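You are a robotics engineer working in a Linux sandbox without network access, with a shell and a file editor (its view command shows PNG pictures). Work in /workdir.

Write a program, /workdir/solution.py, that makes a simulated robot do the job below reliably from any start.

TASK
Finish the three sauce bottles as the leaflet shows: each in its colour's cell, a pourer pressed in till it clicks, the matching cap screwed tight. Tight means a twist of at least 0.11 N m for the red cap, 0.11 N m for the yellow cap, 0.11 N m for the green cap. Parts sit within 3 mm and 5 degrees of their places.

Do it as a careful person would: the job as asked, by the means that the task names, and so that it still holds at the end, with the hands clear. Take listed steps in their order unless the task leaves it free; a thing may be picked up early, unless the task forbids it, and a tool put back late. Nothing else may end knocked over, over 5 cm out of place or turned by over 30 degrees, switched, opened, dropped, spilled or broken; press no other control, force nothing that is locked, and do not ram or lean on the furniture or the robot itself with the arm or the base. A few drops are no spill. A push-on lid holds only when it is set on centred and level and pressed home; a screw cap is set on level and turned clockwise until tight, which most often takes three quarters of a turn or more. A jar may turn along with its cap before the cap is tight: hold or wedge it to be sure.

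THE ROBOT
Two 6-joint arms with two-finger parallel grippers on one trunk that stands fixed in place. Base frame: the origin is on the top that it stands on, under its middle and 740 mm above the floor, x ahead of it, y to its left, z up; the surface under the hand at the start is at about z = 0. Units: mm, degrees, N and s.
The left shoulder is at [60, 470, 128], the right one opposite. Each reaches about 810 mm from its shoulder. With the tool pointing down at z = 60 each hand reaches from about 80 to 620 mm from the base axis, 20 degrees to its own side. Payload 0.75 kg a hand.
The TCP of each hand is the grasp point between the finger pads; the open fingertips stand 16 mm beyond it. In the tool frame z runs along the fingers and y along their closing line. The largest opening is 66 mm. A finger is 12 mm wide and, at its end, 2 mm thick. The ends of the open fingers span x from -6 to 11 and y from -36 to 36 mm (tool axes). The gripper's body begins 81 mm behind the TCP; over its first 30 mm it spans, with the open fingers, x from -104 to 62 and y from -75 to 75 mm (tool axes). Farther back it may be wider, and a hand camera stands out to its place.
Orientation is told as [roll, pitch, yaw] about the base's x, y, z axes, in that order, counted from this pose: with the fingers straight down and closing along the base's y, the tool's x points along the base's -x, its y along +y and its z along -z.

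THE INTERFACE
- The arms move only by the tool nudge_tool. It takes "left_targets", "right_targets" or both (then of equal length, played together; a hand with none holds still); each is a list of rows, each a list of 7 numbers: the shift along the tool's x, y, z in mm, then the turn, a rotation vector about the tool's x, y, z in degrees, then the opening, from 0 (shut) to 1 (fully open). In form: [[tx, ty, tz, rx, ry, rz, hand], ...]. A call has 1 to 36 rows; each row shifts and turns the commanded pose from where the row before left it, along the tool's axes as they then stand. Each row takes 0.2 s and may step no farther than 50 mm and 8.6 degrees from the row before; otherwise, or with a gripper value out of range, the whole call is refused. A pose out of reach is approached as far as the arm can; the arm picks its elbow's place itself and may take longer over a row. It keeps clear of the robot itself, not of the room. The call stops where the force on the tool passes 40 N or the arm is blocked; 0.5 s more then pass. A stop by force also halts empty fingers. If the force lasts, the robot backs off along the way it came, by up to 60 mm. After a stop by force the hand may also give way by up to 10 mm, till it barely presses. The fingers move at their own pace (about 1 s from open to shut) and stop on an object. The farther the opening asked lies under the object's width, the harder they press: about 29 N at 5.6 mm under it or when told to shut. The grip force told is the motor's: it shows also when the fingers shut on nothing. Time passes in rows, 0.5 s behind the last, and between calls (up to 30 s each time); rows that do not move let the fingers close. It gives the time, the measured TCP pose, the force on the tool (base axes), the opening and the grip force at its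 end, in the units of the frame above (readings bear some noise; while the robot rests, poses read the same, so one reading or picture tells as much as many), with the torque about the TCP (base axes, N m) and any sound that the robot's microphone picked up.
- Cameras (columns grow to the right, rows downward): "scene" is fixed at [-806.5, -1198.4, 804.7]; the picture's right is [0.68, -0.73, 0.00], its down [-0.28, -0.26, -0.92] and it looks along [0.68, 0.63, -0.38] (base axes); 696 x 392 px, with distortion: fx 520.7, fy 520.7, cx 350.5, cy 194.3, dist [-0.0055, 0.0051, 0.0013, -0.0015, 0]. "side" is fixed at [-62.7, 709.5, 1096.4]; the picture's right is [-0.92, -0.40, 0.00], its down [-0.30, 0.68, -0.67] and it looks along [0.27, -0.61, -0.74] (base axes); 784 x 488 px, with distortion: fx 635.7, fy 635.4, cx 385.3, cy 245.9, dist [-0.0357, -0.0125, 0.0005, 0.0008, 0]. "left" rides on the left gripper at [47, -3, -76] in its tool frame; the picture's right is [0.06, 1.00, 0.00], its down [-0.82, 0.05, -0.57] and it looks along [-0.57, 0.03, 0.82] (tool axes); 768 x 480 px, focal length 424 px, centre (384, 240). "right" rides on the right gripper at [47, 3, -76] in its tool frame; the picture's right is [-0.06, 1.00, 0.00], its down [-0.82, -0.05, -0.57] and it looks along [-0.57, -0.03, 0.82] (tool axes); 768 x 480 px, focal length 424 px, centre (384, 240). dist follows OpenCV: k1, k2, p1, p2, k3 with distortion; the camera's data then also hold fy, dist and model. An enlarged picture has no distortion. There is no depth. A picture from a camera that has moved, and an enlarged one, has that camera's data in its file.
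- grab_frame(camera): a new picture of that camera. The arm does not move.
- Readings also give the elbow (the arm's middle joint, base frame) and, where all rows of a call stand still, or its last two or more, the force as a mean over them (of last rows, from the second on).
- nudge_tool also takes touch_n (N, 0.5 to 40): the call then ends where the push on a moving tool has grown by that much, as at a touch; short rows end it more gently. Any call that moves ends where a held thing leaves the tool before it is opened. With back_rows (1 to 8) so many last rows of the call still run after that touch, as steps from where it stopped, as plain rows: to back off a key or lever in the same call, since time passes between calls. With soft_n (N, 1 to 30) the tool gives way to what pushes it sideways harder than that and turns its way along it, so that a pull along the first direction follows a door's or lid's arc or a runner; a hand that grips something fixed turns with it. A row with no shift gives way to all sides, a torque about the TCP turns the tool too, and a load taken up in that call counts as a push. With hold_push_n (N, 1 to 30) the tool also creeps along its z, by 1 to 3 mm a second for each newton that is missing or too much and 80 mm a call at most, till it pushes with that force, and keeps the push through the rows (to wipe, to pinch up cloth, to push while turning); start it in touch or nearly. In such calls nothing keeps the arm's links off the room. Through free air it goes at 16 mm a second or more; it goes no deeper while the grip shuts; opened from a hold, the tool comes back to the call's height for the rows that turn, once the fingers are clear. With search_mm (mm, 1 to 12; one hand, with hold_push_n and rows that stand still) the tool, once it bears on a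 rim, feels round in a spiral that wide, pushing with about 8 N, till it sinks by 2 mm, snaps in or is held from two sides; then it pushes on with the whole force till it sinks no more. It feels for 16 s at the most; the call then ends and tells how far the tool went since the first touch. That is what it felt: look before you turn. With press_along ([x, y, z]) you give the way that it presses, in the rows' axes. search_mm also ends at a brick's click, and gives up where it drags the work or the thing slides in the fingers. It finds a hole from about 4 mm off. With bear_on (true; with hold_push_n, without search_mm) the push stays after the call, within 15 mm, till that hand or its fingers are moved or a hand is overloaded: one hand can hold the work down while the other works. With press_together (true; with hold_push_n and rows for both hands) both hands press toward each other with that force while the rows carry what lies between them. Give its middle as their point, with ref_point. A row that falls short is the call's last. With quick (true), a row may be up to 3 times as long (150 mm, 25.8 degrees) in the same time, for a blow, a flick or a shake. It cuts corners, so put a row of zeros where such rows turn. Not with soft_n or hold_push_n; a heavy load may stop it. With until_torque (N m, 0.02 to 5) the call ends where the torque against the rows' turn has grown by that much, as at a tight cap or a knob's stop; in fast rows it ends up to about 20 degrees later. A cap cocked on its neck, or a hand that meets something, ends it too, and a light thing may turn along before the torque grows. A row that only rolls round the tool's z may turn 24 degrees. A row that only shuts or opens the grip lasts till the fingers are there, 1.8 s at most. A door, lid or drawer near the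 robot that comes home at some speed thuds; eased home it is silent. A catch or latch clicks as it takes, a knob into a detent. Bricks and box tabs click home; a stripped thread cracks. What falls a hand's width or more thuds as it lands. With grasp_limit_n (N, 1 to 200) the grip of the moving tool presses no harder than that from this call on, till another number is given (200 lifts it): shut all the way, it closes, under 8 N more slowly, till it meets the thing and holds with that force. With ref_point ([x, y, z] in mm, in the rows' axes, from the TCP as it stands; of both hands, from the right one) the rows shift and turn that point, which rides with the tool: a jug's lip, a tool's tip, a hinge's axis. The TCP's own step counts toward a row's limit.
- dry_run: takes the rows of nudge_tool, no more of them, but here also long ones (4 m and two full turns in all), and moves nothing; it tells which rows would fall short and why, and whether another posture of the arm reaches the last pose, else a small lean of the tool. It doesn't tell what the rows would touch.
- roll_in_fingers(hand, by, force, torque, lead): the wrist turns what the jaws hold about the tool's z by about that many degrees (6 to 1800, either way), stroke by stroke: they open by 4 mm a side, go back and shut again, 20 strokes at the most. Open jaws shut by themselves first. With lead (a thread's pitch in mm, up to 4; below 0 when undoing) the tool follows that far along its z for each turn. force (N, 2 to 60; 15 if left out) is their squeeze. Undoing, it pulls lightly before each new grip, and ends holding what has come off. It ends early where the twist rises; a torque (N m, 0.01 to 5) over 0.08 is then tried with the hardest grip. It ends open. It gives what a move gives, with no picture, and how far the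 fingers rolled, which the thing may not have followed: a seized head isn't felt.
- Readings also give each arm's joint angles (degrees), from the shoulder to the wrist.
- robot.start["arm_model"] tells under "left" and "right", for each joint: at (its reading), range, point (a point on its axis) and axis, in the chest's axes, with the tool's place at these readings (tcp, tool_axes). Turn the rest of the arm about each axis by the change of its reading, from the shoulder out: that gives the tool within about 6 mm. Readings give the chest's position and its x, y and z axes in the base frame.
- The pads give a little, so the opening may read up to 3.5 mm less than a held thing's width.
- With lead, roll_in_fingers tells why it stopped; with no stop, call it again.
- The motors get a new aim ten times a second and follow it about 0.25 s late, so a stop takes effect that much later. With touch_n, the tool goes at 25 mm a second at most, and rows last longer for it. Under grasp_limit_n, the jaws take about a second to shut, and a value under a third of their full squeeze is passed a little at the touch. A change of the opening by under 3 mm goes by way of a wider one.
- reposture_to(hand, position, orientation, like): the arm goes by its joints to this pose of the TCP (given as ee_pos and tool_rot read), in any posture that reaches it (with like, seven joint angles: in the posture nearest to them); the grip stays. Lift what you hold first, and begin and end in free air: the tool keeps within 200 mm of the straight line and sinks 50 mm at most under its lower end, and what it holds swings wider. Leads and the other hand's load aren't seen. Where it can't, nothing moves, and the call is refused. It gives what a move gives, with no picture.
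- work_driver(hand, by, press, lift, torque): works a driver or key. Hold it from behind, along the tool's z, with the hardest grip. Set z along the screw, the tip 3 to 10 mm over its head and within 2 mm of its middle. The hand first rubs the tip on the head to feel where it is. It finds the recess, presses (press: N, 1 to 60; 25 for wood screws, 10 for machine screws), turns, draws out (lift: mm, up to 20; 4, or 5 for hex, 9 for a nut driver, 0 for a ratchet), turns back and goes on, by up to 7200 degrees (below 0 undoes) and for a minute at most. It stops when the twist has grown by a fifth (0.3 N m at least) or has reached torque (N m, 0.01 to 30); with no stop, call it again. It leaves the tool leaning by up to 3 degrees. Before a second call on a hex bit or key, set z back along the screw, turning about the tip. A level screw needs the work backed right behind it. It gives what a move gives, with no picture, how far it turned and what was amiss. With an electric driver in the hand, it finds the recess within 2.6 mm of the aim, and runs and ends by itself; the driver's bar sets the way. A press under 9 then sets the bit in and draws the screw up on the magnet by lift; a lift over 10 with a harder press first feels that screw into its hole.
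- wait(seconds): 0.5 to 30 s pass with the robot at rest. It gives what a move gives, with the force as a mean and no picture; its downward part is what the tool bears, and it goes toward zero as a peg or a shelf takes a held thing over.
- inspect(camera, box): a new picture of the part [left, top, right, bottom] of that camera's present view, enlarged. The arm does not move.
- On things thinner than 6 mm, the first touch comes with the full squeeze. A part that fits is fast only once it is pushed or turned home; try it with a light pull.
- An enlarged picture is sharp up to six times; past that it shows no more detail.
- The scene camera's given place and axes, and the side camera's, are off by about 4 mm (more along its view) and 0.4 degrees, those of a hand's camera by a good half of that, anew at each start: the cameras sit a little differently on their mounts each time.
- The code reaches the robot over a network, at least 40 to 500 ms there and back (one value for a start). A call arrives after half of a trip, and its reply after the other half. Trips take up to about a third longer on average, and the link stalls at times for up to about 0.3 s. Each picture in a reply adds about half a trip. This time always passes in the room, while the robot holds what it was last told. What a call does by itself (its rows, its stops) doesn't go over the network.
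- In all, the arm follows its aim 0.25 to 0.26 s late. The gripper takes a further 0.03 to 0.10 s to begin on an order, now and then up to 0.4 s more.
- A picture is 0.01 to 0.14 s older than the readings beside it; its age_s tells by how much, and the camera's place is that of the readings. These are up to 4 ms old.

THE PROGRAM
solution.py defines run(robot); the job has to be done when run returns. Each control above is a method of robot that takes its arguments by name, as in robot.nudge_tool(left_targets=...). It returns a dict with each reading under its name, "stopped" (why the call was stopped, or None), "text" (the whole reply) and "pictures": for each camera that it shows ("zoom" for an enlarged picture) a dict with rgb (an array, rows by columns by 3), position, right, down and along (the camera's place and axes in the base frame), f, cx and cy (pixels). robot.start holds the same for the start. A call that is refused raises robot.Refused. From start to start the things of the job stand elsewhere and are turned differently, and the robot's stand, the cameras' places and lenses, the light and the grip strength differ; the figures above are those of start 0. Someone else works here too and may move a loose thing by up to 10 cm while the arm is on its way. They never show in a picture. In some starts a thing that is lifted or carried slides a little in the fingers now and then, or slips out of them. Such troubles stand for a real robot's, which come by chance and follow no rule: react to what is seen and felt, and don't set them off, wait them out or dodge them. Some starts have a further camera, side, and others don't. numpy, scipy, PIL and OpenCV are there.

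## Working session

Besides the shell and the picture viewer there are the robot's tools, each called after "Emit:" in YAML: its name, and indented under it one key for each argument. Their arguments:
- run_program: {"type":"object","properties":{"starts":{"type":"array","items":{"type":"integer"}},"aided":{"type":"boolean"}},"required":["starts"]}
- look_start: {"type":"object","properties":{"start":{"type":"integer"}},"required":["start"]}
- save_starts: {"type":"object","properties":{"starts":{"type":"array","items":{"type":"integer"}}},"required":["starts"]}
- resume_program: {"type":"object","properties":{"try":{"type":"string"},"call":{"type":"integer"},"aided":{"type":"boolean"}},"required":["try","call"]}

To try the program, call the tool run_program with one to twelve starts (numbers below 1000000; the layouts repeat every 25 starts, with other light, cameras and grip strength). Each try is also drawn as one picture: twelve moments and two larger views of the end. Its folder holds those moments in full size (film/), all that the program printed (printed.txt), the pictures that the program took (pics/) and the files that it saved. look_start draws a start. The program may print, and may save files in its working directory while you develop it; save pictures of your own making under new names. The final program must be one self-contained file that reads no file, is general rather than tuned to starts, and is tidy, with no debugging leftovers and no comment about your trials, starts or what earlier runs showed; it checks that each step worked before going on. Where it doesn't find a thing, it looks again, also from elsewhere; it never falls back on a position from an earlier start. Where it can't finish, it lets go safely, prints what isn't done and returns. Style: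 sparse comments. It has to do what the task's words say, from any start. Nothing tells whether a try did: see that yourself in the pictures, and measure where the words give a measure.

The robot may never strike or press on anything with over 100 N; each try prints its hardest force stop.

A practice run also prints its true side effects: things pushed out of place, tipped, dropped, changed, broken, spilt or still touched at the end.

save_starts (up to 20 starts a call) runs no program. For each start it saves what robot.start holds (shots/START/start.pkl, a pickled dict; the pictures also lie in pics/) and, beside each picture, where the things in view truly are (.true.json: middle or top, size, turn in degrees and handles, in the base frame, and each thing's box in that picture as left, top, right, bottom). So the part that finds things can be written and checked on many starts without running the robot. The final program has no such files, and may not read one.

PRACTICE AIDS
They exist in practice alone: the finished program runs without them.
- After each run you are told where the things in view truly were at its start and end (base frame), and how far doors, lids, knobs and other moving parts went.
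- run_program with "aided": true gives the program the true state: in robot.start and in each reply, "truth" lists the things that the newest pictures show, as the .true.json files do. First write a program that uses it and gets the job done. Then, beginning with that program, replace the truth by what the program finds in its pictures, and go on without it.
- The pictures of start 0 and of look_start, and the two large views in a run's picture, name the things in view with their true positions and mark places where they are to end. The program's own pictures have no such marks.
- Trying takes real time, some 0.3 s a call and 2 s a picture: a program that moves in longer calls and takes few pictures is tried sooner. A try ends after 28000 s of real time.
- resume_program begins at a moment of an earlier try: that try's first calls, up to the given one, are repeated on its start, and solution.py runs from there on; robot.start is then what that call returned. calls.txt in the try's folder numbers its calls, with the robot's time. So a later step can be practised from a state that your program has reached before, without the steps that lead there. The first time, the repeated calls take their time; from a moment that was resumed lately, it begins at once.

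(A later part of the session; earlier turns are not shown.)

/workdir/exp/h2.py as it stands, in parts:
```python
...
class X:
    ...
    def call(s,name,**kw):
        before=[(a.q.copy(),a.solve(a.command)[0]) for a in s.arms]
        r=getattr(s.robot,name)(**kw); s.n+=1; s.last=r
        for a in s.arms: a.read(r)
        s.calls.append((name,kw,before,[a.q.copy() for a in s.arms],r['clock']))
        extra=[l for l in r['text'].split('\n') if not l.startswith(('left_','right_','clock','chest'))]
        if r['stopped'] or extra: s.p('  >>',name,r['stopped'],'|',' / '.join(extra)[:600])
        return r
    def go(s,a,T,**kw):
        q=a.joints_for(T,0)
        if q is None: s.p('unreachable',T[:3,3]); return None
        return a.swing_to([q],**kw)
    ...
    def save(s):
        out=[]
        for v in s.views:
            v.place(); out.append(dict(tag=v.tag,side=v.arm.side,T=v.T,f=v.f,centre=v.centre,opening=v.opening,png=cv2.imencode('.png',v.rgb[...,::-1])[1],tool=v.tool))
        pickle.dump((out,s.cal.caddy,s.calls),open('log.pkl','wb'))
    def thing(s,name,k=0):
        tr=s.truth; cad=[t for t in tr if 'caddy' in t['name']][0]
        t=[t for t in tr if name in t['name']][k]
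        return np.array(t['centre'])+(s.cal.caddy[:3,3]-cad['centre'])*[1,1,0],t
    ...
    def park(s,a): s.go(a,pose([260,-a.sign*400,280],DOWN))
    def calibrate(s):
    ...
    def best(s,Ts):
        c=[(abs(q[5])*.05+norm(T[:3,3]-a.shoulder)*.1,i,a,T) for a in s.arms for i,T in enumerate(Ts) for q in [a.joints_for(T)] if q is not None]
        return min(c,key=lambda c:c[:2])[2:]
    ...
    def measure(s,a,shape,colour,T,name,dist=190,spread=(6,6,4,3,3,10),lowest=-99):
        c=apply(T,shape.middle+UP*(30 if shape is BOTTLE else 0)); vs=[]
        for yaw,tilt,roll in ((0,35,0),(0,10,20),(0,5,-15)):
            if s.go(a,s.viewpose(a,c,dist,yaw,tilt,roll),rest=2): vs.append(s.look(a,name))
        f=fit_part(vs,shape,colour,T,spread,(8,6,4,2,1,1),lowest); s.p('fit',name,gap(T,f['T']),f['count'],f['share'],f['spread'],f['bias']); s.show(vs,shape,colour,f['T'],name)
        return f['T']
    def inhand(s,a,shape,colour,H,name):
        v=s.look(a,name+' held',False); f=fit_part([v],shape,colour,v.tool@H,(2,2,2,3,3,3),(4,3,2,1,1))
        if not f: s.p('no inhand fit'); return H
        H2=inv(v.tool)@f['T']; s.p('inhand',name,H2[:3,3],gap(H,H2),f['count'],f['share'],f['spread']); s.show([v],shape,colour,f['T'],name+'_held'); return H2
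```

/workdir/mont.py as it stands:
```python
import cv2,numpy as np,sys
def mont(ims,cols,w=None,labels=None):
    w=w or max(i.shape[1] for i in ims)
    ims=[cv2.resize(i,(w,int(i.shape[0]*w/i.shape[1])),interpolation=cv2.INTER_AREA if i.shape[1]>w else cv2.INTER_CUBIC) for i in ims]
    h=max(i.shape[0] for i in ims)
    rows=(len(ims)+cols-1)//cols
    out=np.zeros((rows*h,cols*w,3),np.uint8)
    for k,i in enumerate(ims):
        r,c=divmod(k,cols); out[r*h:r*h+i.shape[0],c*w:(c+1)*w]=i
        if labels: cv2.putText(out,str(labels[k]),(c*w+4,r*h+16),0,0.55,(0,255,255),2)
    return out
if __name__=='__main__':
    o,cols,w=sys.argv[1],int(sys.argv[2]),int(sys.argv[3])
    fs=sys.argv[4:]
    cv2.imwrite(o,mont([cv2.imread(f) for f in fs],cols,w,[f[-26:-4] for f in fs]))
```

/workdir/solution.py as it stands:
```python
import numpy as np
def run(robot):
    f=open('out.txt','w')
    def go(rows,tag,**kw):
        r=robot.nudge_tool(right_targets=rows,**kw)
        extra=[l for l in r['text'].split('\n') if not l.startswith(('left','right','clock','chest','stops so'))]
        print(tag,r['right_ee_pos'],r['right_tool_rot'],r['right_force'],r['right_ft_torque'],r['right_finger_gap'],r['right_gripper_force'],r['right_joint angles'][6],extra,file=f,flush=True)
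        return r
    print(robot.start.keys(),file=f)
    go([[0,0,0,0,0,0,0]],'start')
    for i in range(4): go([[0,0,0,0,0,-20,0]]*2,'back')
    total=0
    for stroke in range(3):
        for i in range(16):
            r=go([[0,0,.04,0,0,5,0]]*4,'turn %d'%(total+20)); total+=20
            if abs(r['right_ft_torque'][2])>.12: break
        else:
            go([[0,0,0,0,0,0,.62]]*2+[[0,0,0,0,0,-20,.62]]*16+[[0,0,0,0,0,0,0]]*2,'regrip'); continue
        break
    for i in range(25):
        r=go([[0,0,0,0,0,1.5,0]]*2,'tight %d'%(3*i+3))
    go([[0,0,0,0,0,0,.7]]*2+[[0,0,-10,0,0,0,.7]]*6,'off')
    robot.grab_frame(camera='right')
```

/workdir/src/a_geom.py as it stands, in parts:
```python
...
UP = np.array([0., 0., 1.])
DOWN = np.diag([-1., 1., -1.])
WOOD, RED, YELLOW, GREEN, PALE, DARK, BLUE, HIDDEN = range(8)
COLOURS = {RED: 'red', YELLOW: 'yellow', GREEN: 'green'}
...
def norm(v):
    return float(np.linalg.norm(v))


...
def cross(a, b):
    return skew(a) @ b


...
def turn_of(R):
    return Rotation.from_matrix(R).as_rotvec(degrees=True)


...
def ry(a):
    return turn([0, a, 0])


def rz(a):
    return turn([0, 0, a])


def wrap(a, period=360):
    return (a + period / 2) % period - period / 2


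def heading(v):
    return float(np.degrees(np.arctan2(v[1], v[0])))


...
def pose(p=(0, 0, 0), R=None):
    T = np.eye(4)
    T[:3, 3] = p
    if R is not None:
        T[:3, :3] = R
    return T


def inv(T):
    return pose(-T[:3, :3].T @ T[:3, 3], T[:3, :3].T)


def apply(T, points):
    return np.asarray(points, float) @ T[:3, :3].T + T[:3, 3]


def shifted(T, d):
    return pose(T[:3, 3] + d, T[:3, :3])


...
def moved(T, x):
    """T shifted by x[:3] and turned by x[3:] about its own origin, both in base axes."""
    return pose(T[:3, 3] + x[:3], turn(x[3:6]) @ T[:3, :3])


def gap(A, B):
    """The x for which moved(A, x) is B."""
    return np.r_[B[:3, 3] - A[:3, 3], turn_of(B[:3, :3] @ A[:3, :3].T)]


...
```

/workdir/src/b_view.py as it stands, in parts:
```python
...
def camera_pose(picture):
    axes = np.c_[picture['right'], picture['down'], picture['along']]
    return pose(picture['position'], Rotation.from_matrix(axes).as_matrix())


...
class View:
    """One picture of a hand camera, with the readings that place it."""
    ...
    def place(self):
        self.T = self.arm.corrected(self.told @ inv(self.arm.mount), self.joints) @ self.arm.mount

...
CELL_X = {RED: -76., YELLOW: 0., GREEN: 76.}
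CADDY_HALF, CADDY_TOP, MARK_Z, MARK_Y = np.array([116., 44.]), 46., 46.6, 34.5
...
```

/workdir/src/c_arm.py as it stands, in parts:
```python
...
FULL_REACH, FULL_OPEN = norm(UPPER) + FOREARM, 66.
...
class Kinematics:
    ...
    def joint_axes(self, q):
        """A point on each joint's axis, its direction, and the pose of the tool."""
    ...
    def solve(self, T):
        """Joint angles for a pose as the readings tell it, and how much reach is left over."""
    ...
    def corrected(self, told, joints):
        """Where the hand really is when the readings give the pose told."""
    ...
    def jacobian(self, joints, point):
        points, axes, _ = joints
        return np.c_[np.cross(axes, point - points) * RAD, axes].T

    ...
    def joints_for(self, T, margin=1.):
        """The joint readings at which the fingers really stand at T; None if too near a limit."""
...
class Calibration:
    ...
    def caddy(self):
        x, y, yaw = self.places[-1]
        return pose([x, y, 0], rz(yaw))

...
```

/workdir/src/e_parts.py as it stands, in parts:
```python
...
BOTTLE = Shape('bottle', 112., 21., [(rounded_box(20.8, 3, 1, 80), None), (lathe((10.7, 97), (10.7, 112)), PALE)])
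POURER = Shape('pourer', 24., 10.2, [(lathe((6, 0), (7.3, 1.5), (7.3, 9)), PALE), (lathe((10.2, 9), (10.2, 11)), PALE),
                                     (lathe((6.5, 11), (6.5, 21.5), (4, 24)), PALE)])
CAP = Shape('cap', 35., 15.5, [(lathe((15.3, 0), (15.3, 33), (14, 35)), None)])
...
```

```bash
cd /workdir; cut -c1-250 runs/007_start4/out.txt
```

```text
dict_keys(['stopped', 'text', 'clock', 'left_ee_pos', 'left_tool_rot', 'left_force', 'left_mean force', 'left_ft_torque', 'left_finger_gap', 'left_gripper_force', 'left_joint angles', 'left_elbow', 'right_ee_pos', 'right_tool_rot', 'right_force', 'ri
start [256.9, -3.2, 142.6] [-1.2, -2.6, 65.3] [5.8, 7.2, 18.1] [-0.33, 0.18, 0.05] 30.3 23.9 2.4 []
back [258.1, -5.9, 140.3] [-2.4, -0.6, 103.2] [1.6, -2.4, 13.7] [0.31, -0.05, -0.31] 30.0 24.1 -35.6 []
back [262.7, -7.6, 139.3] [-2.4, 1.5, 142.3] [6.2, 0.8, 12.0] [-0.08, 0.22, -0.41] 27.5 23.7 -75.1 []
back [269.4, -6.0, 140.5] [-1.6, 3.5, -177.4] [7.3, -5.2, 6.9] [-0.13, 0.43, -0.16] 8.6 11.3 -115.8 []
back [271.5, -7.3, 140.7] [-1.4, 3.7, -176.2] [2.3, 3.1, 0.9] [-0.04, 0.03, -0.03] 0.0 18.8 -117.2 ['stopped in row 1 (right hand): the held thing left the tool; the commanded pose is now the measured one']
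turn 20 [271.7, -7.4, 140.8] [-2.6, 3.0, 163.7] [-0.3, -1.1, -0.2] [0.04, 0.01, 0.05] 0.0 18.6 -97.1 []
turn 40 [273.3, -8.2, 140.8] [-3.4, 2.2, 143.7] [-0.5, -6.1, -0.8] [0.31, -0.03, 0.08] 0.0 18.7 -77.2 []
turn 60 [275.0, -9.7, 140.8] [-3.9, 1.0, 123.5] [0.4, -6.2, -1.2] [0.12, 0.0, 0.08] 0.0 19.0 -57.2 []
turn 80 [273.2, -8.7, 141.0] [-3.8, -0.6, 103.7] [0.3, -5.8, -1.8] [0.1, 0.05, 0.05] 0.0 19.0 -37.2 []
turn 100 [271.9, -7.8, 141.2] [-3.3, -1.9, 83.7] [-0.4, -1.3, -1.0] [-0.06, -0.07, 0.03] 0.0 19.3 -17.1 []
turn 120 [272.7, -8.5, 141.1] [-2.6, -2.9, 63.6] [-0.2, -4.9, -1.1] [0.33, -0.06, 0.08] 0.0 19.0 3.0 []
turn 140 [275.3, -10.0, 141.3] [-1.7, -3.6, 43.7] [-0.5, -8.0, 0.6] [0.29, 0.02, 0.09] 0.0 19.0 22.6 []
turn 160 [276.8, -10.6, 141.8] [-0.4, -4.1, 23.2] [4.9, 0.7, 5.5] [-0.2, 0.24, 0.05] 0.0 18.5 43.0 []
turn 180 [272.2, -7.6, 141.6] [1.5, -3.6, 3.5] [0.9, 0.3, 2.6] [-0.26, 0.04, 0.02] 0.0 18.7 63.0 []
turn 200 [271.5, -7.0, 141.3] [2.7, -3.0, -16.4] [1.0, 0.7, 1.0] [-0.09, 0.09, 0.0] 0.0 18.2 83.0 []
turn 220 [272.9, -7.9, 141.0] [3.5, -2.0, -36.2] [0.8, -2.2, 0.0] [0.09, 0.02, 0.05] 0.0 19.3 102.7 []
turn 240 [274.5, -8.4, 141.2] [4.1, -0.9, -56.8] [3.6, 2.1, 1.7] [-0.08, 0.12, 0.01] 0.0 19.1 123.2 []
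turn 260 [271.2, -7.1, 141.1] [4.1, 0.7, -76.3] [2.1, 2.9, 1.0] [-0.09, -0.02, 0.01] 0.0 18.6 143.1 []
turn 280 [270.8, -7.1, 141.1] [3.3, 2.0, -96.0] [2.5, 3.1, 2.2] [-0.19, 0.02, 0.02] 0.0 18.7 162.8 []
turn 300 [271.9, -7.7, 141.4] [2.5, 2.7, -108.8] [1.2, 2.0, 1.0] [-0.36, 0.07, 0.03] 0.0 18.7 175.3 []
turn 320 [273.1, -8.1, 141.2] [2.5, 2.8, -109.0] [1.2, 3.1, 2.2] [-0.33, 0.05, -0.04] 0.0 18.5 175.3 []
regrip [270.3, -3.5, 144.8] [-1.0, 4.2, -149.0] [-1.4, 0.4, -0.4] [0.25, 0.01, 0.0] 0.0 18.0 -144.6 []
turn 340 [272.7, -6.9, 144.3] [-1.8, 3.5, -169.0] [4.1, 9.2, 5.9] [-0.25, 0.22, 0.01] 0.0 18.5 -124.9 []
turn 360 [274.1, -7.6, 144.2] [-2.8, 2.9, 171.0] [1.9, 3.6, 3.5] [0.0, 0.07, 0.05] 0.0 18.9 -104.9 []
turn 380 [274.5, -7.8, 143.8] [-3.6, 1.8, 151.2] [0.0, -0.3, 0.1] [0.29, -0.14, 0.06] 0.0 18.5 -85.2 []
turn 400 [275.2, -9.5, 143.7] [-3.7, 0.7, 131.3] [-4.0, -12.7, -4.2] [0.29, -0.16, 0.07] 0.0 18.4 -65.3 []
turn 420 [276.4, -9.4, 143.6] [-4.0, -0.6, 110.8] [5.6, 6.7, 7.4] [-0.29, 0.18, 0.05] 0.0 18.8 -44.9 []
turn 440 [275.3, -9.2, 143.5] [-3.4, -1.9, 91.0] [3.5, 3.8, 3.3] [-0.33, 0.09, -0.03] 0.0 18.8 -24.9 []
turn 460 [273.7, -8.5, 143.3] [-2.2, -2.9, 71.3] [-3.5, -10.1, -3.1] [0.24, -0.22, 0.04] 0.0 18.5 -5.2 []
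turn 480 [275.4, -9.3, 143.6] [-1.3, -3.5, 51.0] [-1.2, -4.3, 0.1] [-0.13, 0.14, 0.0] 0.0 18.7 15.0 []
turn 500 [277.8, -11.1, 143.6] [-0.3, -3.8, 30.9] [-4.1, -14.8, -4.1] [0.24, -0.22, 0.11] 0.0 18.9 34.8 []
turn 520 [278.8, -11.1, 143.6] [1.1, -3.8, 11.0] [2.5, 0.3, 3.1] [-0.3, 0.07, 0.03] 0.0 18.8 54.6 []
turn 540 [276.6, -10.1, 143.1] [2.4, -2.9, -9.1] [-1.4, -7.9, -2.0] [0.15, -0.18, 0.07] 0.0 18.9 74.8 []
turn 560 [276.5, -10.3, 143.1] [3.2, -2.0, -29.3] [-4.7, -15.5, -5.6] [0.29, -0.17, 0.04] 0.0 18.5 95.1 []
turn 580 [278.8, -11.1, 143.0] [3.7, -0.9, -49.1] [1.0, -5.4, -0.5] [0.21, -0.19, 0.11] 0.0 18.9 114.7 []
turn 600 [278.5, -11.3, 142.8] [3.7, 0.5, -69.4] [-3.5, -16.1, -5.2] [0.34, -0.09, 0.05] 0.0 18.8 135.0 []
turn 620 [275.0, -8.8, 142.7] [3.3, 1.9, -88.8] [-2.8, -4.2, -1.0] [0.11, -0.14, 0.04] 0.0 18.7 154.9 []
turn 640 [274.7, -8.1, 142.5] [2.2, 3.1, -108.8] [-0.3, -2.6, -0.5] [0.34, -0.08, 0.02] 0.0 19.1 174.9 []
regrip [267.9, -3.0, 145.8] [-1.1, 4.1, -149.0] [-1.9, 5.4, 4.0] [-0.03, -0.05, -0.06] 0.0 17.3 -144.4 []
turn 660 [270.2, -3.6, 145.8] [-2.4, 3.6, -168.5] [0.5, 6.2, 3.6] [-0.4, 0.16, 0.02] 0.0 17.1 -125.1 []
turn 680 [270.8, -3.4, 145.7] [-3.6, 2.7, 171.1] [2.5, 10.3, 4.9] [-0.18, 0.2, -0.07] 0.0 17.3 -104.8 []
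turn 700 [273.1, -5.3, 145.3] [-4.1, 1.4, 150.9] [4.4, 8.1, 1.6] [-0.27, 0.15, -0.06] 0.0 17.6 -84.8 []
turn 720 [274.1, -7.9, 144.7] [-4.0, 0.4, 131.1] [0.7, 0.7, 2.5] [-0.21, 0.08, -0.02] 0.0 17.0 -65.0 []
turn 740 [273.7, -7.7, 144.6] [-3.8, -1.1, 111.2] [-2.0, -4.8, -0.4] [0.18, -0.03, 0.06] 0.0 17.0 -45.0 []
turn 760 [274.1, -8.1, 144.4] [-3.3, -2.2, 91.0] [1.4, 1.5, 0.4] [0.12, -0.01, 0.02] 0.0 17.3 -24.8 []
turn 780 [274.6, -8.4, 144.5] [-2.4, -3.1, 71.2] [-1.8, -6.6, -1.1] [0.18, -0.16, 0.05] 0.0 17.4 -5.1 []
turn 800 [275.4, -9.0, 144.8] [-1.2, -3.7, 51.0] [-0.6, -5.5, 2.0] [0.12, 0.0, 0.1] 0.0 17.1 14.9 []
turn 820 [277.2, -10.7, 144.6] [-0.3, -3.9, 31.1] [4.2, 3.0, 5.4] [-0.23, 0.24, 0.04] 0.0 17.2 34.7 []
turn 840 [278.6, -10.7, 144.4] [1.2, -3.8, 10.7] [0.7, -5.0, 0.8] [0.13, -0.15, 0.05] 0.0 17.4 54.9 []
turn 860 [276.7, -10.4, 144.6] [2.3, -2.9, -9.1] [-3.3, -12.6, -3.3] [0.18, -0.18, 0.07] 0.0 17.5 74.8 []
turn 880 [276.5, -9.4, 144.4] [3.4, -1.9, -29.1] [0.1, -3.0, 2.4] [0.21, -0.06, 0.07] 0.0 17.8 94.9 []
turn 900 [278.2, -10.7, 144.3] [3.8, -0.9, -49.3] [1.1, -5.7, 2.2] [0.2, 0.02, 0.05] 0.0 17.2 114.9 []
turn 920 [277.9, -9.7, 143.9] [4.0, 0.7, -69.2] [-1.2, -7.6, -1.5] [0.33, -0.06, 0.05] 0.0 17.8 134.9 []
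turn 940 [274.9, -8.0, 143.6] [3.2, 2.1, -88.8] [-0.9, -4.5, 0.2] [0.19, -0.18, 0.05] 0.0 16.6 154.9 []
turn 960 [274.3, -9.0, 143.6] [2.3, 2.9, -109.0] [-5.0, -10.3, -3.6] [0.14, -0.06, 0.05] 0.0 17.0 175.0 []
regrip [266.8, -3.1, 144.9] [-1.1, 3.9, -149.0] [-2.0, 5.2, 2.5] [-0.18, 0.0, -0.07] 0.0 18.6 -144.4 []
tight 3 [267.8, -3.6, 145.1] [-1.2, 3.7, -151.6] [-4.4, -1.8, -1.4] [0.06, -0.1, 0.04] 0.0 18.5 -141.8 []
tight 6 [268.3, -3.0, 144.9] [-1.5, 3.9, -154.6] [0.0, 6.4, 1.8] [-0.13, -0.04, 0.0] 0.0 19.0 -138.8 []
tight 9 [268.4, -3.1, 144.8] [-1.6, 3.9, -157.4] [-1.1, 4.2, 1.5] [-0.19, -0.03, 0.01] 0.0 19.5 -136.0 []
tight 12 [269.1, -3.3, 144.9] [-1.8, 3.8, -160.8] [-3.4, -0.3, -1.0] [0.13, -0.09, 0.0] 0.0 18.5 -132.7 []
tight 15 [269.4, -3.4, 144.9] [-2.1, 3.6, -163.6] [-3.0, 1.7, -1.3] [0.06, -0.13, -0.02] 0.0 19.1 -130.0 []
tight 18 [269.7, -3.4, 144.8] [-2.2, 3.6, -166.9] [-1.9, 1.9, -0.3] [-0.12, -0.01, -0.08] 0.0 18.7 -126.7 []
tight 21 [269.8, -3.4, 144.8] [-2.4, 3.5, -169.7] [3.0, 11.8, 5.5] [-0.31, 0.01, -0.05] 0.0 18.6 -123.9 []
tight 24 [269.8, -3.4, 144.7] [-2.6, 3.3, -172.7] [3.5, 14.1, 5.6] [-0.38, 0.08, -0.02] 0.0 18.9 -120.9 []
tight 27 [269.9, -3.3, 144.6] [-2.8, 3.2, -175.7] [-2.5, -2.3, -2.8] [0.12, -0.07, -0.01] 0.0 18.4 -117.9 []
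tight 30 [273.1, -7.8, 144.4] [-2.1, 3.2, -179.0] [-5.7, -13.4, -3.7] [0.33, -0.06, 0.02] 0.0 18.6 -114.9 []
tight 33 [273.1, -7.9, 144.4] [-2.2, 3.0, 177.8] [-0.8, -3.6, 0.6] [0.0, -0.06, 0.02] 0.0 18.8 -111.7 []
tight 36 [273.2, -7.9, 144.4] [-2.3, 2.9, 175.1] [-1.0, -2.0, 1.2] [-0.01, -0.01, 0.03] 0.0 18.9 -109.1 []
tight 39 [273.3, -7.9, 144.4] [-2.5, 2.8, 172.1] [-1.1, -3.6, -0.3] [0.04, 0.01, 0.07] 0.0 18.9 -106.1 []
tight 42 [273.4, -7.9, 144.4] [-2.6, 2.7, 168.9] [-2.5, -4.3, 0.4] [0.1, 0.02, 0.01] 0.0 18.9 -102.8 []
tight 45 [273.4, -7.9, 144.3] [-2.8, 2.5, 166.1] [-0.5, -4.1, 0.1] [0.06, 0.04, 0.02] 0.0 19.2 -100.0 []
tight 48 [273.5, -7.9, 144.3] [-2.9, 2.4, 163.0] [-0.9, -4.6, 0.0] [0.1, -0.03, 0.01] 0.0 19.1 -96.9 []
tight 51 [273.5, -7.9, 144.3] [-3.0, 2.2, 159.9] [-0.6, -3.1, 0.5] [-0.01, -0.01, 0.0] 0.0 19.0 -93.8 []
tight 54 [273.6, -7.9, 144.3] [-3.1, 2.1, 157.0] [-1.2, -3.7, -0.4] [0.13, -0.03, 0.06] 0.0 18.7 -91.0 []
tight 57 [273.6, -7.9, 144.3] [-3.2, 1.9, 153.9] [-0.7, -2.7, 1.0] [0.02, -0.07, 0.03] 0.0 19.3 -87.9 []
tight 60 [273.8, -8.0, 144.3] [-3.3, 1.7, 151.1] [-1.1, -4.6, -0.1] [0.18, -0.03, 0.01] 0.0 18.7 -85.1 []
tight 63 [273.9, -8.0, 144.3] [-3.4, 1.5, 147.9] [-1.5, -4.9, 0.0] [0.23, -0.01, 0.02] 0.0 19.1 -81.9 []
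tight 66 [274.0, -8.1, 144.3] [-3.5, 1.4, 145.1] [-1.3, -5.0, 1.0] [0.16, -0.02, 0.05] 0.0 18.9 -79.1 []
tight 69 [274.1, -8.1, 144.3] [-3.6, 1.2, 141.9] [-1.2, -4.6, 0.5] [0.19, -0.07, 0.06] 0.0 19.0 -75.9 []
tight 72 [274.1, -8.1, 144.3] [-3.6, 1.0, 139.3] [-2.0, -5.0, -0.5] [0.18, -0.04, 0.05] 0.0 19.0 -73.3 []
tight 75 [274.3, -8.2, 144.2] [-3.6, 0.8, 136.1] [-2.1, -4.6, 0.5] [0.29, 0.0, 0.04] 0.0 19.2 -70.1 []
off [270.8, -10.8, 199.1] [-3.2, 0.8, 135.6] [-5.2, -12.3, -6.9] [0.24, -0.18, -0.04] 46.4 0.0 -69.8 []
```

```bash
cd /workdir; export OMP_NUM_THREADS=1; cat > src/d_move.py <<'E'
class Arm(Kinematics):
    """Moves one arm. Each joint sticks within a band about its command; load tells where in it, -1 to 1."""

    def __init__(self, side, rig, start):
        super().__init__(side, start)
        self.rig, self.bias, self.grip, self.load = rig, np.zeros(3), 1., np.zeros(6)
        self.read(start)
        self.command = self.told.copy()
        camera = camera_pose(start['pictures'][side])
        self.mount = pose([46.95, 2.7 * self.sign, -75.6], self.told[:3, :3].T @ camera[:3, :3])

    def read(self, reply):
        R = Rotation.from_euler('xyz', reply[self.side + '_tool_rot'], degrees=True).as_matrix() @ DOWN
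        self.told = pose(reply[self.side + '_ee_pos'] - self.bias, R)
        self.q = self.solve(self.told)[0]
        self.opening = reply[self.side + '_finger_gap']
        self.force = np.array(reply.get(self.side + '_mean force', reply[self.side + '_force']), float)

    @property
    def tool(self):
        return self.corrected(self.told, self.joint_axes(self.q)) @ self.fingers

    @property
    def aim(self):
        return self.q + wrap(self.solve(self.command)[0] - self.q)

    def slack(self, q):
        """Half the width of each joint's band."""
        reach = norm((self.joint_axes(q)[2][:3, 3] - self.shoulder)[:2])
        return np.array([.22, .5 + reach / 750, .42, .17, .22, .2])

    def look(self):
        view = View(self.rig.robot.grab_frame(camera=self.side)['pictures'][self.side], self)
        step = .3 * (self.told[:3, 3] - (view.told @ inv(self.mount))[:3, 3])
        self.bias = self.bias + step
        self.told, self.command = shifted(self.told, -step), shifted(self.command, -step)
        self.q = self.solve(self.told)[0]
        return view

    def send(self, aims, grip=None, rest=0, **options):
        """Leads the command through poses, one row each unless the step is too long."""
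        self.grip = self.grip if grip is None else float(np.clip(grip / FULL_OPEN, 0, 1))
        path = [self.command]
        for aim in aims:
            first, d = path[-1], gap(path[-1], aim)
            n = int(max(norm(d[:3]) // 48, norm(d[3:]) // 8.4)) + 1
            path += [moved(first, d * (k + 1) / n) for k in range(n)]
        path += path[-1:] * rest
        while True:
            steps = [inv(a) @ b for a, b in zip(path[:36], path[1:37])]
            rows = [[*D[:3, 3].tolist(), *turn_of(D[:3, :3]).tolist(), self.grip] for D in steps]
            reply = self.rig.call('nudge_tool', **{self.side + '_targets': rows}, **options)
            path = path[len(rows):]
            self.command = self.told.copy() if reply['stopped'] else path[0]
            if reply['stopped']:
                self.load[:] = 0
            if reply['stopped'] or len(path) == 1:
                return reply

    def play(self, aims, **options):
        """Leads the command through joint angles."""
        slack, last = self.slack(aims[-1]), self.aim
        for aim in aims:
            self.load, last = np.clip(self.load + (aim - last) / slack, -1, 1), aim
        return self.send([self.joint_axes(aim)[2] for aim in aims], **options)

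    def follow(self, qs, **options):
        """Goes through joint angles, a row each, taking up the slack where a joint turns back."""
        middle = self.aim - self.q - self.load * self.slack(self.q)
        load, last, aims = self.load, self.q, []
        for q in qs:
            slack = self.slack(q)
            load, last = np.clip(load + 3 * (q - last) / slack, -1, 1), q
            aims.append(q + middle + load * slack)
        return self.play(aims, **options)

    def swing_to(self, qs, step=40., **options):
        """Goes through free air, straight in joint space to each of qs."""
        lag = self.load * self.slack(self.q)
        if abs(self.aim - self.q - lag).max() > 1.6:
            self.command = self.joint_axes(self.q + lag)[2]
        path = [self.q]
        for q in qs:
            first = path[-1]
            tips = [self.joint_axes(first + (q - first) * t)[2] for t in np.linspace(0, 1, 7)]
            n = int(sum(max(norm(d[:3]) / step, norm(d[3:]) / 7.5) for d in map(gap, tips, tips[1:]))) + 1
            path += [first + (q - first) * (k + 1) / n for k in range(n)]
        return self.follow(path[1:], **options)

    def line(self, T, step=10., **options):
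        """Goes straight to T, or as far as the arm reaches."""
        first = self.tool
        d = gap(first, T)
        n = int(max(norm(d[:3]) / step, norm(d[3:]) / 6)) + 1
        qs = [self.joints_for(moved(first, d * (k + 1) / n), 0) for k in range(n)]
        return self.follow([q for q in qs if q is not None] or [self.q], **options)

    def settle(self, T, across=.6, along=1.5, point=(0, 0, 0), way=-UP, tries=5):
        """Repeats a short run-up to T, with every joint turning one way, till point is that near its place."""
        goal = self.joints_for(T, 0)
        for k in range(tries + 1):
            tool = self.tool
            miss = apply(T, point) - apply(tool, point)
            near = norm(cross(miss, way)) < across and abs(miss @ way) < along and norm(gap(tool, T)[3:]) < 1.2
            if near or k == tries or goal is None:
                return near
            joints, slack = self.joint_axes(goal), self.slack(goal)
            rate = np.linalg.solve(self.jacobian(joints, joints[2][:3, 3]), np.r_[way, 0, 0, 0])
            sense = np.where(rate < -.01, -1., 1.)
            sense[1] = 1
            end = self.aim + (goal - self.q) * (1 if k < 2 else .7) + (sense - self.load) * slack
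            back = sense * np.maximum(2.4 * slack + .3, 6 * abs(rate))
            self.play([end - back * share for share in (1, 1, .6, .3, .12, .03, 0)])


E
python3 - <<'E'
s=open('/workdir/exp/h2.py').read()
s=s.replace("if not l.startswith(('left_','right_','clock','chest'))","if not l.startswith(('left_','right_','clock','chest','stops so','left joints','right joints'))")
open('/workdir/exp/h2.py','w').write(s)
E
cat > exp/e4.py <<'E'
def run(robot):
    x=X(robot)
    try: work(x,robot)
    finally: x.save()
def work(x,robot):
    x.calibrate(); L,R=x.arms
    col=YELLOW; name=COLOURS[col]
    c,t=x.thing(name+' sauce'); T=pose(c-UP*56,rz(t['yaw']))
    T=x.measure(L,BOTTLE,col,T,'bottle',230)
    T=pose(T[:3,3],rz(heading(T[:3,0])))
    a,G=x.best([T@pose([0,0,70],rz(k*90)@DOWN) for k in range(4)])
    x.go(a,shifted(G,UP*110),grip=64); a.line(shifted(G,UP*60)); x.settle(a,shifted(G,UP*60),'pre',across=1.5,along=5)
    a.line(G); x.p('at grasp',gap(G,a.tool))
    a.send([],grip=0,rest=3); x.p('gap',a.opening); H=inv(a.tool)@T
    a.line(shifted(G,UP*130)); H=x.inhand(a,BOTTLE,col,H,'bottle')
    cell=x.cal.caddy@pose([CELL_X[col],0,CADDY_TOP])
    Gs=[cell@pose(R=rz(k*90))@inv(H) for k in range(4)]; k=min((k for k in range(4) if a.joints_for(Gs[k]) is not None),key=lambda k:abs(a.joints_for(Gs[k])[5])); G=Gs[k]
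    x.go(a,shifted(G,UP*70),step=30); a.line(shifted(G,UP*15)); H=x.inhand(a,BOTTLE,col,H,'bottle'); G=cell@pose(R=rz(k*90))@inv(H)
    x.settle(a,shifted(G,UP*4),'entry',point=H[:3,3])
    for z in (-4,-20,-35):
        a.line(shifted(G,UP*z),step=4); x.p('down',z,gap(G,a.tool),a.force)
    a.send([],grip=56,rest=2); a.line(shifted(G,UP*50)); x.p('up',gap(G,a.tool)); a.send([],grip=66,rest=1)
    B=x.measure(a,BOTTLE,col,cell@pose([0,0,-34]),'incell',200,(2,2,1,.5,.5,2),48); x.p('in caddy',(inv(x.cal.caddy)@B)[:3,3]); x.park(a)
    a=R
    for p,tilt,yaw in (([300,-350,150],0,0),([200,-330,100],0,60),([450,-300,120],0,-90),([380,-40,180],0,30),([350,-150,140],45,0),([300,-200,140],0,0)):
        T=pose(p,rz(heading(np.array(p)-a.shoulder))@ry(-tilt)@rz(yaw)@DOWN)
        x.go(a,shifted(T,UP*50)); a.line(shifted(T,UP*15)); x.p('test',p,gap(shifted(T,UP*15),a.tool))
        for i in range(4):
            a.settle(T,0,0,tries=1); x.p('   it',gap(T,a.tool))
        for z in (3,6,15,30):
            a.line(shifted(T,-UP*z),step=3); x.p('   dn',gap(shifted(T,-UP*z),a.tool))
        for z in (20,0):
            a.line(shifted(T,-UP*z),step=5); x.p('   up',gap(shifted(T,-UP*z),a.tool))
    x.park(a)
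    k=int(np.argmin([norm(x.thing('pourer',i)[0]-[300,-250,0]) for i in range(len([t for t in x.truth if 'pourer' in t['name']]))]))
    c,t=x.thing('pourer',k); a=R
    T=x.measure(a,POURER,PALE,pose(c-UP*12),'pourer',170)
    G=pose(apply(T,[0,0,11.8+15.7]),rz(heading(T[:3,3]-a.shoulder))@DOWN)@pose([-3.5,0,0])
    x.go(a,shifted(G,UP*60),grip=26); a.line(shifted(G,UP*20)); x.settle(a,shifted(G,UP*15),'pre',across=.7,along=3); a.line(shifted(G,UP*1),step=4); x.p('at grasp',gap(G,a.tool))
    a.send([],grip=0,rest=3); x.p('gap',a.opening); H=inv(a.tool)@T
    a.line(shifted(G,UP*20),step=5); a.line(shifted(G,UP*160),step=20); H=x.inhand(a,POURER,PALE,H,'pourer')
    M=apply(B,[0,0,112]); Rm=rz(heading(M-a.shoulder))@DOWN; G=pose(M-Rm@H[:3,3],Rm)
    x.go(a,shifted(G,UP*35)); a.line(shifted(G,UP*12)); H=x.inhand(a,POURER,PALE,H,'pourer'); G=pose(M-Rm@H[:3,3],Rm)
    x.settle(a,shifted(G,UP*2.5),'entry',across=.5)
    for z in (-1,-4,-7,-9):
        a.line(shifted(G,UP*z),step=2); x.p('down',z,gap(G,a.tool),a.force)
    top=a.command
    for i in range(10):
        r=a.send([shifted(a.command,-UP*2.5)],rest=2); x.p('push',i,gap(G,a.tool),a.force)
        if 'click' in r['text'] or a.force[2]>33: break
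    a.send([top],rest=2); x.p('eased',gap(G,a.tool),a.force)
    a.send([],grip=30,rest=2); a.line(shifted(G,UP*40)); x.p('up',gap(G,a.tool)); a.send([],grip=66,rest=1)
    x.measure(a,POURER,PALE,pose(M-UP*9),'seated',170)
    # cap
    x.park(a); c,t=x.thing(name+' cap')
    T=x.measure(a,CAP,col,pose(c-UP*17.5),'cap',200); T=pose(T[:3,3])
    G=pose(T[:3,3]+UP*(7+15.7),rz(heading(T[:3,3]-a.shoulder))@DOWN)
    x.go(a,shifted(G,UP*70),grip=50); a.line(shifted(G,UP*35)); x.settle(a,shifted(G,UP*33),'pre',across=.6,along=3); a.line(G,step=6); x.p('at grasp',gap(G,a.tool))
    a.send([],grip=0,rest=3); x.p('gap',a.opening); H=inv(a.tool)@T
    a.line(shifted(G,UP*170),step=20); H=x.inhand(a,CAP,col,H,'cap')
    Rm=rz(160)@Rm; G=pose(M-Rm@H[:3,3],Rm)
    x.go(a,shifted(G,UP*45)); a.line(shifted(G,UP*25)); H=x.inhand(a,CAP,col,H,'cap'); G=pose(M-Rm@H[:3,3],Rm)
    x.settle(a,shifted(G,UP*17),'entry',across=.5)
    for z in (10,4,1,-2,-5,-8):
        a.line(shifted(G,UP*z),step=2); x.p('down',z,gap(G,a.tool),a.force,a.q)
E
cat src/a_geom.py src/b_view.py src/c_arm.py src/d_move.py src/e_parts.py exp/h2.py exp/e4.py > solution.py
```

```text
(no output)
```

Emit:
run_program:
  starts: [4]
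  aided: true

```text
start 4: the program ran to its end; ended at 312 s after 204 calls; force stops 0; side effects: sauce cap yellow is still touched; picture: runs/008_start4/film.png
truly, at the start (base frame, mm): marble caddy middle [261.0, -10.0, 23.0], turned -159.0 degrees; red sauce bottle middle [347.0, 141.0, 56.0], turned -119.0 degrees; yellow sauce bottle middle [249.0, 340.0, 66.0], turned -62.0 degrees; green sauce bottle middle [158.0, 241.0, 56.0], turned -30.0 degrees; white pourer middle [441.0, 22.0, 12.0], turned 136.0 degrees; red cap middle [382.0, -323.0, 18.0], turned -7.0 degrees; white pourer middle [427.0, 116.0, 12.0], turned -168.0 degrees; yellow cap middle [239.0, -286.0, 18.0], turned -90.0 degrees; white pourer middle [283.0, -142.0, 22.0], turned 72.0 degrees; green cap middle [515.0, -191.0, 18.0], turned 139.0 degrees; cap board middle [340.0, -190.0, 10.0], turned -90.0 degrees; pepper sauce leaflet middle [594.0, 84.0, 133.0], turned -85.0 degrees; bottle board middle [339.0, 304.0, 5.0], turned -91.0 degrees
truly, at the end (base frame, mm): marble caddy middle [261.0, -10.0, 23.0], turned -159.0 degrees; red sauce bottle middle [347.0, 141.0, 56.0], turned -119.0 degrees; yellow sauce bottle middle [261.0, -10.0, 68.0], turned -68.0 degrees; green sauce bottle middle [158.0, 241.0, 56.0], turned -30.0 degrees; white pourer middle [441.0, 22.0, 12.0], turned 136.0 degrees; red cap middle [382.0, -323.0, 18.0], turned -7.0 degrees; white pourer middle [427.0, 116.0, 12.0], turned -168.0 degrees; yellow cap middle [261.0, -9.0, 134.0], turned 91.0 degrees; white pourer middle [261.0, -10.0, 127.0], turned 83.0 degrees; green cap middle [515.0, -191.0, 18.0], turned 139.0 degrees; cap board middle [340.0, -190.0, 10.0], turned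 -90.0 degrees; bottle board middle [339.0, 304.0, 5.0], turned -91.0 degrees; pepper sauce leaflet middle [594.0, 84.0, 133.0], turned -85.0 degrees; red napkin middle [351.0, 610.0, 13.0]
truly, parts that move: white praline box right lid wing turns from 90 (shut) to 0 (open) degrees: 0 at the start, 0 to 0 on the way, 0 at the end; white praline box lid flap turns from 90 (shut) to 0 (open) degrees: 0 at the start, 0 to 0 on the way, 0 at the end
```

```bash
cd /workdir; cut -c1-220 runs/008_start4/out.txt; cd runs/008_start4; ls z*; python3 - <<'E'
import sys,glob,cv2
sys.path.insert(0,'/workdir')
from mont import mont
fs=sorted(glob.glob('z*held.jpg'))
cv2.imwrite('/workdir/v/a.png',mont([cv2.imread(f)[0:700,400:1150] for f in fs],3,600,fs))
E
```

```text
 15 left fingers [-1.8  -0.92 -0.5 ] tool offset [1.11 1.04 1.06] bias [ 0.26  0.17 -0.09]
 28 right fingers [ 1.95 -1.37  1.84] tool offset [-3.24  1.32 -2.36] bias [1.06 0.28 1.03]
 34 fit bottle [ 4.72  0.02 -0.27 -0.14 -0.46  0.28] 164 0.6612903225806451 [0.17 0.12 0.27 0.15 0.18 0.5 ] 0.030994636988065642
 37 settle pre True 1 from [-1.2   1.01 -1.56  0.35  0.47 -0.13] to [-0.07  0.43 -0.02 -0.    0.09  0.47]
 38 at grasp [ 0.2   0.84  0.9  -0.12 -0.2  -0.27]
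 39 gap 41.8
 41 inhand bottle [-0.4  -0.11 69.37] [ 0.23  0.44 -0.41  0.22 -0.08  0.28] 46 0.42990654205607476 [0.13 0.17 0.18 0.16 0.17 0.64]
 44 inhand bottle [-4.32  3.25 68.38] [-3.93  3.36 -1.   -2.16 -3.31  1.27] 52 0.5098039215686274 [0.15 0.23 0.18 0.16 0.2  0.66]
 47 settle entry True 3 from [ 0.11  0.42 10.29 -2.35 -3.16 -0.96] to [-0.27  0.2  -1.01  0.21  0.11  0.06]
 48 down -4 [ 1.43 -0.75 -2.02 -0.19 -0.26  0.1 ] [  5.  -12.9   8. ]
 49 down -20 [  2.54  -0.2  -19.2   -0.52  -0.29  -0.16] [ 4.5 -8.5  3.7]
 50 down -35 [  2.13   0.52 -32.94  -0.25  -0.41   0.01] [ 7.4 -7.4  9.2]
 52 up [ 1.82  0.14 51.75 -0.1  -0.45  0.29]
 57 cal left incell [-0.13  0.1   0.01 -0.02 -0.   -0.03] 126
 59 cal left incell [-0.14  0.07  0.19  0.06 -0.04  0.01] 130
 59 fit incell [-0.47  0.24  0.49  0.12 -0.06  1.02] 82 0.44808743169398907 [0.25 0.32 0.26 0.34 0.33 0.76] -0.20534162404007403
 59 in caddy [ 0.06 -0.22 12.49]
 62 test [300, -350, 150] [-0.03 -0.13 -0.62 -0.05  0.15  0.27]
 63    it [-1.21  1.74 -0.61  0.42  0.04 -0.15]
 64    it [ 0.86 -0.56  1.08 -0.03 -0.17 -0.16]
 65    it [-0.04 -0.33 -0.1   0.08  0.1   0.35]
 66    it [-0.62  0.72  0.2  -0.07  0.14 -0.16]
 67    dn [ 0.46 -0.65  0.01 -0.07  0.14 -0.26]
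 68    dn [-0.23 -0.05 -0.69  0.07  0.1   0.24]
 69    dn [-0.42  0.1   0.8  -0.13 -0.22  0.21]
 70    dn [ 0.99  0.17 -0.14 -0.19 -0.13 -0.21]
 71    up [ 0.35 -1.04 -0.48  0.28 -0.14 -0.08]
 72    up [-0.72  0.62  0.39 -0.12  0.01 -0.06]
 74 test [200, -330, 100] [-1.1   0.4   0.16 -0.09 -0.03  0.47]
 75    it [ 0.71  0.11 -0.81  0.03 -0.22 -0.26]
 76    it [-0.21 -0.08  0.99  0.12 -0.09  0.25]
 77    it [-0.01 -0.06  0.23 -0.04  0.18  0.05]
 78    it [ 0.22  0.91 -0.76 -0.15  0.15 -0.15]
 79    dn [-0.12 -0.96 -0.76 -0.15  0.15 -0.16]
 80    dn [-0.6   0.01 -0.09  0.12 -0.09  0.34]
 81    dn [ 0.22  0.2   1.16 -0.01 -0.03  0.02]
 82    dn [ 0.45 -0.11 -0.39  0.1  -0.12 -0.31]
 83    up [ 0.51  0.11 -0.29 -0.17  0.24  0.12]
 84    up [-0.57  0.98  0.51 -0.11 -0.04  0.15]
 86 test [450, -300, 120] [-0.38  1.55  0.29 -0.01 -0.08 -0.01]
 87    it [-0.6   0.06  0.37  0.19 -0.32  0.07]
 88    it [ 0.21  0.47 -0.66 -0.04  0.24 -0.33]
 89    it [ 0.12  0.25  0.01 -0.19 -0.15  0.37]
 90    it [-0.3  -0.21 -1.66  0.16  0.31 -0.13]
 91    dn [ 0.4  -0.52  0.42  0.14  0.09 -0.03]
 92    dn [ 0.11  0.04  0.02 -0.21 -0.15 -0.03]
 93    dn [ 0.31  0.33  1.61 -0.14 -0.34 -0.04]
 94    dn [ 0.11 -1.04 -0.23  0.04  0.04  0.03]
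 95    up [-0.36  1.55 -2.1  -0.02  0.46  0.15]
 96    up [ 0.09 -0.91 -1.15  0.03  0.37 -0.23]
 96 unreachable [380. -40. 230.]
 97 test [380, -40, 180] [ 0.01  0.34 -0.27 -0.35 -0.81 -0.5 ]
 98    it [-0.84  1.54 -0.44 -0.2  -0.01  0.18]
 99    it [-0.08 -0.06 -1.95  0.02  0.16 -0.12]
100    it [-0.28 -0.36 -0.65  0.02  0.16 -0.02]
101    it [-0.05  0.34 -0.03 -0.3   0.01 -0.01]
102    dn [ 1.2  -0.36 -1.95  0.02  0.16 -0.12]
103    dn [-0.79  0.43  1.3   0.15 -0.36  0.16]
104    dn [ 0.56 -0.67  0.7   0.19 -0.06 -0.15]
105    dn [0.13 0.04 0.71 0.02 0.07 0.13]
106    up [-0.36 -0.77  2.69  0.29 -0.07  0.04]
107    up [-0.58 -0.17  0.43 -0.03 -0.23  0.17]
109 test [350, -150, 140] [-0.26 -1.32 -1.71  0.3   0.64 -0.49]
110    it [-0.21  1.4   0.22  0.07 -0.31  0.41]
111    it [-0.5  -1.15 -0.57  0.1   0.01 -0.22]
112    it [ 0.14  1.12  0.54 -0.05 -0.    0.27]
113    it [ 0.42 -0.27  0.23 -0.12 -0.07 -0.14]
114    dn [-0.05 -0.6  -0.25 -0.13 -0.08 -0.15]
115    dn [-0.14 -0.6   2.35 -0.13 -0.08 -0.15]
116    dn [-0.34 -0.8  11.15 -0.13 -0.08 -0.15]
117    dn [-0.44 -0.8  25.86 -0.2  -0.01 -0.15]
118    up [-0.54 -0.91 15.66 -0.2  -0.01 -0.15]
119    up [ 0.21 -0.29 -2.33 -0.29  0.33  0.04]
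121 test [300, -200, 140] [ 0.67 -0.39  0.06 -0.27 -0.22 -0.15]
122    it [-0.12  0.84 -0.79  0.01  0.21  0.04]
123    it [ 0.46 -0.17  0.56  0.16 -0.21  0.03]
124    it [-1.02  0.44  0.49  0.01  0.07  0.04]
125    it [-0.03 -0.07 -0.52 -0.06 -0.15  0.03]
126    dn [ 0.64 -0.74  0.61 -0.06  0.28  0.04]
127    dn [-0.41  0.62 -0.91 -0.06 -0.15  0.02]
128    dn [ 0.85 -0.54  1.23  0.07  0.28 -0.37]
129    dn [-0.69  0.63 -1.15 -0.2  -0.16  0.39]
130    up [ 1.06 -0.86 -0.88 -0.06 -0.15 -0.1 ]
131    up [-1.52  1.56  0.31  0.22  0.43  0.35]
136 cal right pourer [-0.19 -0.21  0.28  0.04  0.08  0.01] 108
138 fit pourer [-1.08  0.12  0.86  0.17  0.49 -2.79] 78 0.639344262295082 [0.13 0.17 0.27 1.21 1.07 6.73] 0.09061296519416616
143 settle pre True 3 from [ 0.75  0.14  4.99 -0.02  0.24 -0.34] to [ 0.48 -0.39  0.08 -0.1  -0.22 -0.26]
144 at grasp [-0.62  0.37  1.63  0.15  0.11  0.34]
145 gap 12.3
148 inhand pourer [ 4.79  0.3  25.32] [ 1.53  0.61 -2.43 -0.94  3.23  0.31] 28 0.8 [0.26 0.3  0.87 1.37 1.46 2.79]
151 inhand pourer [ 4.63  0.31 26.33] [-0.16  0.01  1.01 -0.29  0.07 -0.38] 22 0.6285714285714286 [0.24 0.38 1.05 1.44 1.92 2.84]
153 settle entry True 2 from [-0.6   1.62  1.49 -0.76  0.42  0.25] to [ 0.36 -0.12 -0.99 -0.08 -0.02 -0.17]
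154 down -1 [-0.25  0.1  -0.57 -0.04  0.3   0.13] [2.  4.2 6. ]
155 down -4 [ 0.14  0.19 -3.48  0.01  0.17  0.12] [1.9 6.  5.8]
156   >> nudge_tool None | heard: snap
156 down -7 [-0.54  0.17 -7.6  -0.17 -0.43 -0.3 ] [ 5.  15.2 11.5]
157 down -9 [ 1.22  0.08 -7.32  0.42  0.09  0.12] [ 4.7 16.1 14.3]
158 push 0 [ 1.2  -0.22 -7.35  0.73  0.05  0.22] [ 4.96 15.67 14.06]
159 push 1 [ 1.51  0.17 -7.26  0.91 -0.03  0.21] [ 4.21 12.46 15.91]
160 push 2 [ 1.5   0.07 -7.29  1.18 -0.16  0.21] [ 4.33 12.98 17.17]
161 push 3 [ 1.4  -0.04 -7.32  1.5  -0.2   0.21] [ 3.74 12.19 19.16]
162 push 4 [ 1.39 -0.15 -7.34  1.77 -0.33  0.21] [ 3.41 10.98 20.49]
163 push 5 [ 1.4  -0.05 -7.46  1.95 -0.41  0.2 ] [ 3.26  9.97 21.76]
164 push 6 [ 1.49  0.04 -7.49  2.22 -0.54  0.2 ] [ 2.93  8.4  23.28]
165 push 7 [ 1.6   0.24 -7.51  2.4  -0.63  0.2 ] [ 2.27  7.52 24.73]
166 push 8 [ 1.59  0.13 -7.63  2.67 -0.75  0.2 ] [ 2.37  9.01 26.66]
167 push 9 [ 1.7   0.33 -7.64  2.76 -0.8   0.2 ] [ 1.53  6.14 29.09]
168 eased [ 0.17 -2.42 -7.64  0.69  0.19  0.22] [ -7.37 -15.77  -4.44]
170 up [ 0.11  2.38 36.82 -0.13 -0.34 -0.13]
177 cal right seated [ 0.09 -0.35 -0.12 -0.02 -0.08 -0.02] 128
177 fit seated [ 0.22  0.8  -0.36  1.03 -0.06 -6.33] 48 0.384 [0.13 0.25 0.34 1.6  1.14 7.55] 0.4930982248831994
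184 fit cap [-1.82  0.41 -0.26 -0.44  0.62 -0.99] 123 0.7192982456140351 [0.12 0.13 0.24 0.54 0.56 3.86] 0.4744254012254814
186 settle pre True 0 from [-0.08 -0.01  1.97  0.14  0.05 -0.11] to [-0.08 -0.01  1.97  0.14  0.05 -0.11]
187 at grasp [-0.54  0.4  -0.75  0.12 -0.   -0.16]
188 gap 30.4
190 inhand cap [ 0.14  0.04 19.56] [ 0.5   0.75 -1.9   0.19 -0.62  0.05] 46 0.8846153846153846 [0.51 0.48 0.88 1.35 1.38 2.49]
193 inhand cap [-0.1   0.22 19.7 ] [-0.24  0.18  0.14  0.26 -0.33 -0.2 ] 33 0.6346153846153846 [0.56 0.57 1.02 1.6  1.45 2.57]
198 settle entry True 5 from [ 2.35 -0.7   6.2  -0.17  0.05  0.37] to [ 0.26 -0.39  1.36  0.1  -0.1   0.06]
199 down 10 [-0.65  0.72 10.41 -0.03  0.32  0.06] [0.6 1.6 6.1] [  67.28   30.23   60.73   -0.21   87.73 -157.92]
200 down 4 [ 0.62 -0.39  0.3  -0.32 -0.1   0.03] [4.2 8.6 4.4] [  67.3    30.26   62.6    -0.71   85.92 -157.86]
201 down 1 [-0.48  0.12 -1.1  -0.11  0.11  0.03] [ 6.5 16.2  3.7] [  67.32   30.2    62.98   -0.44   85.49 -157.85]
202 down -2 [ 0.12  0.42 -1.41 -0.04  0.03 -0.17] [ 7.3 16.8  3.9] [  67.29   30.25   62.96   -0.48   85.37 -157.68]
203 down -5 [-0.29 -0.38 -5.2  -0.1   0.11  0.23] [ 7.1 19.3  2.9] [  67.28   30.17   63.82   -0.43   84.68 -158.09]
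204 down -8 [ 0.21  0.12 -6.22  0.03 -0.04 -0.08] [ 6.4 16.7  3.7] [  67.28   30.19   63.98   -0.51   84.32 -157.78]
z034_bottle.jpg
z041_bottle_held.jpg
z044_bottle_held.jpg
z059_incell.jpg
z138_pourer.jpg
z148_pourer_held.jpg
z151_pourer_held.jpg
z177_seated.jpg
z184_cap.jpg
z190_cap_held.jpg
z193_cap_held.jpg
```

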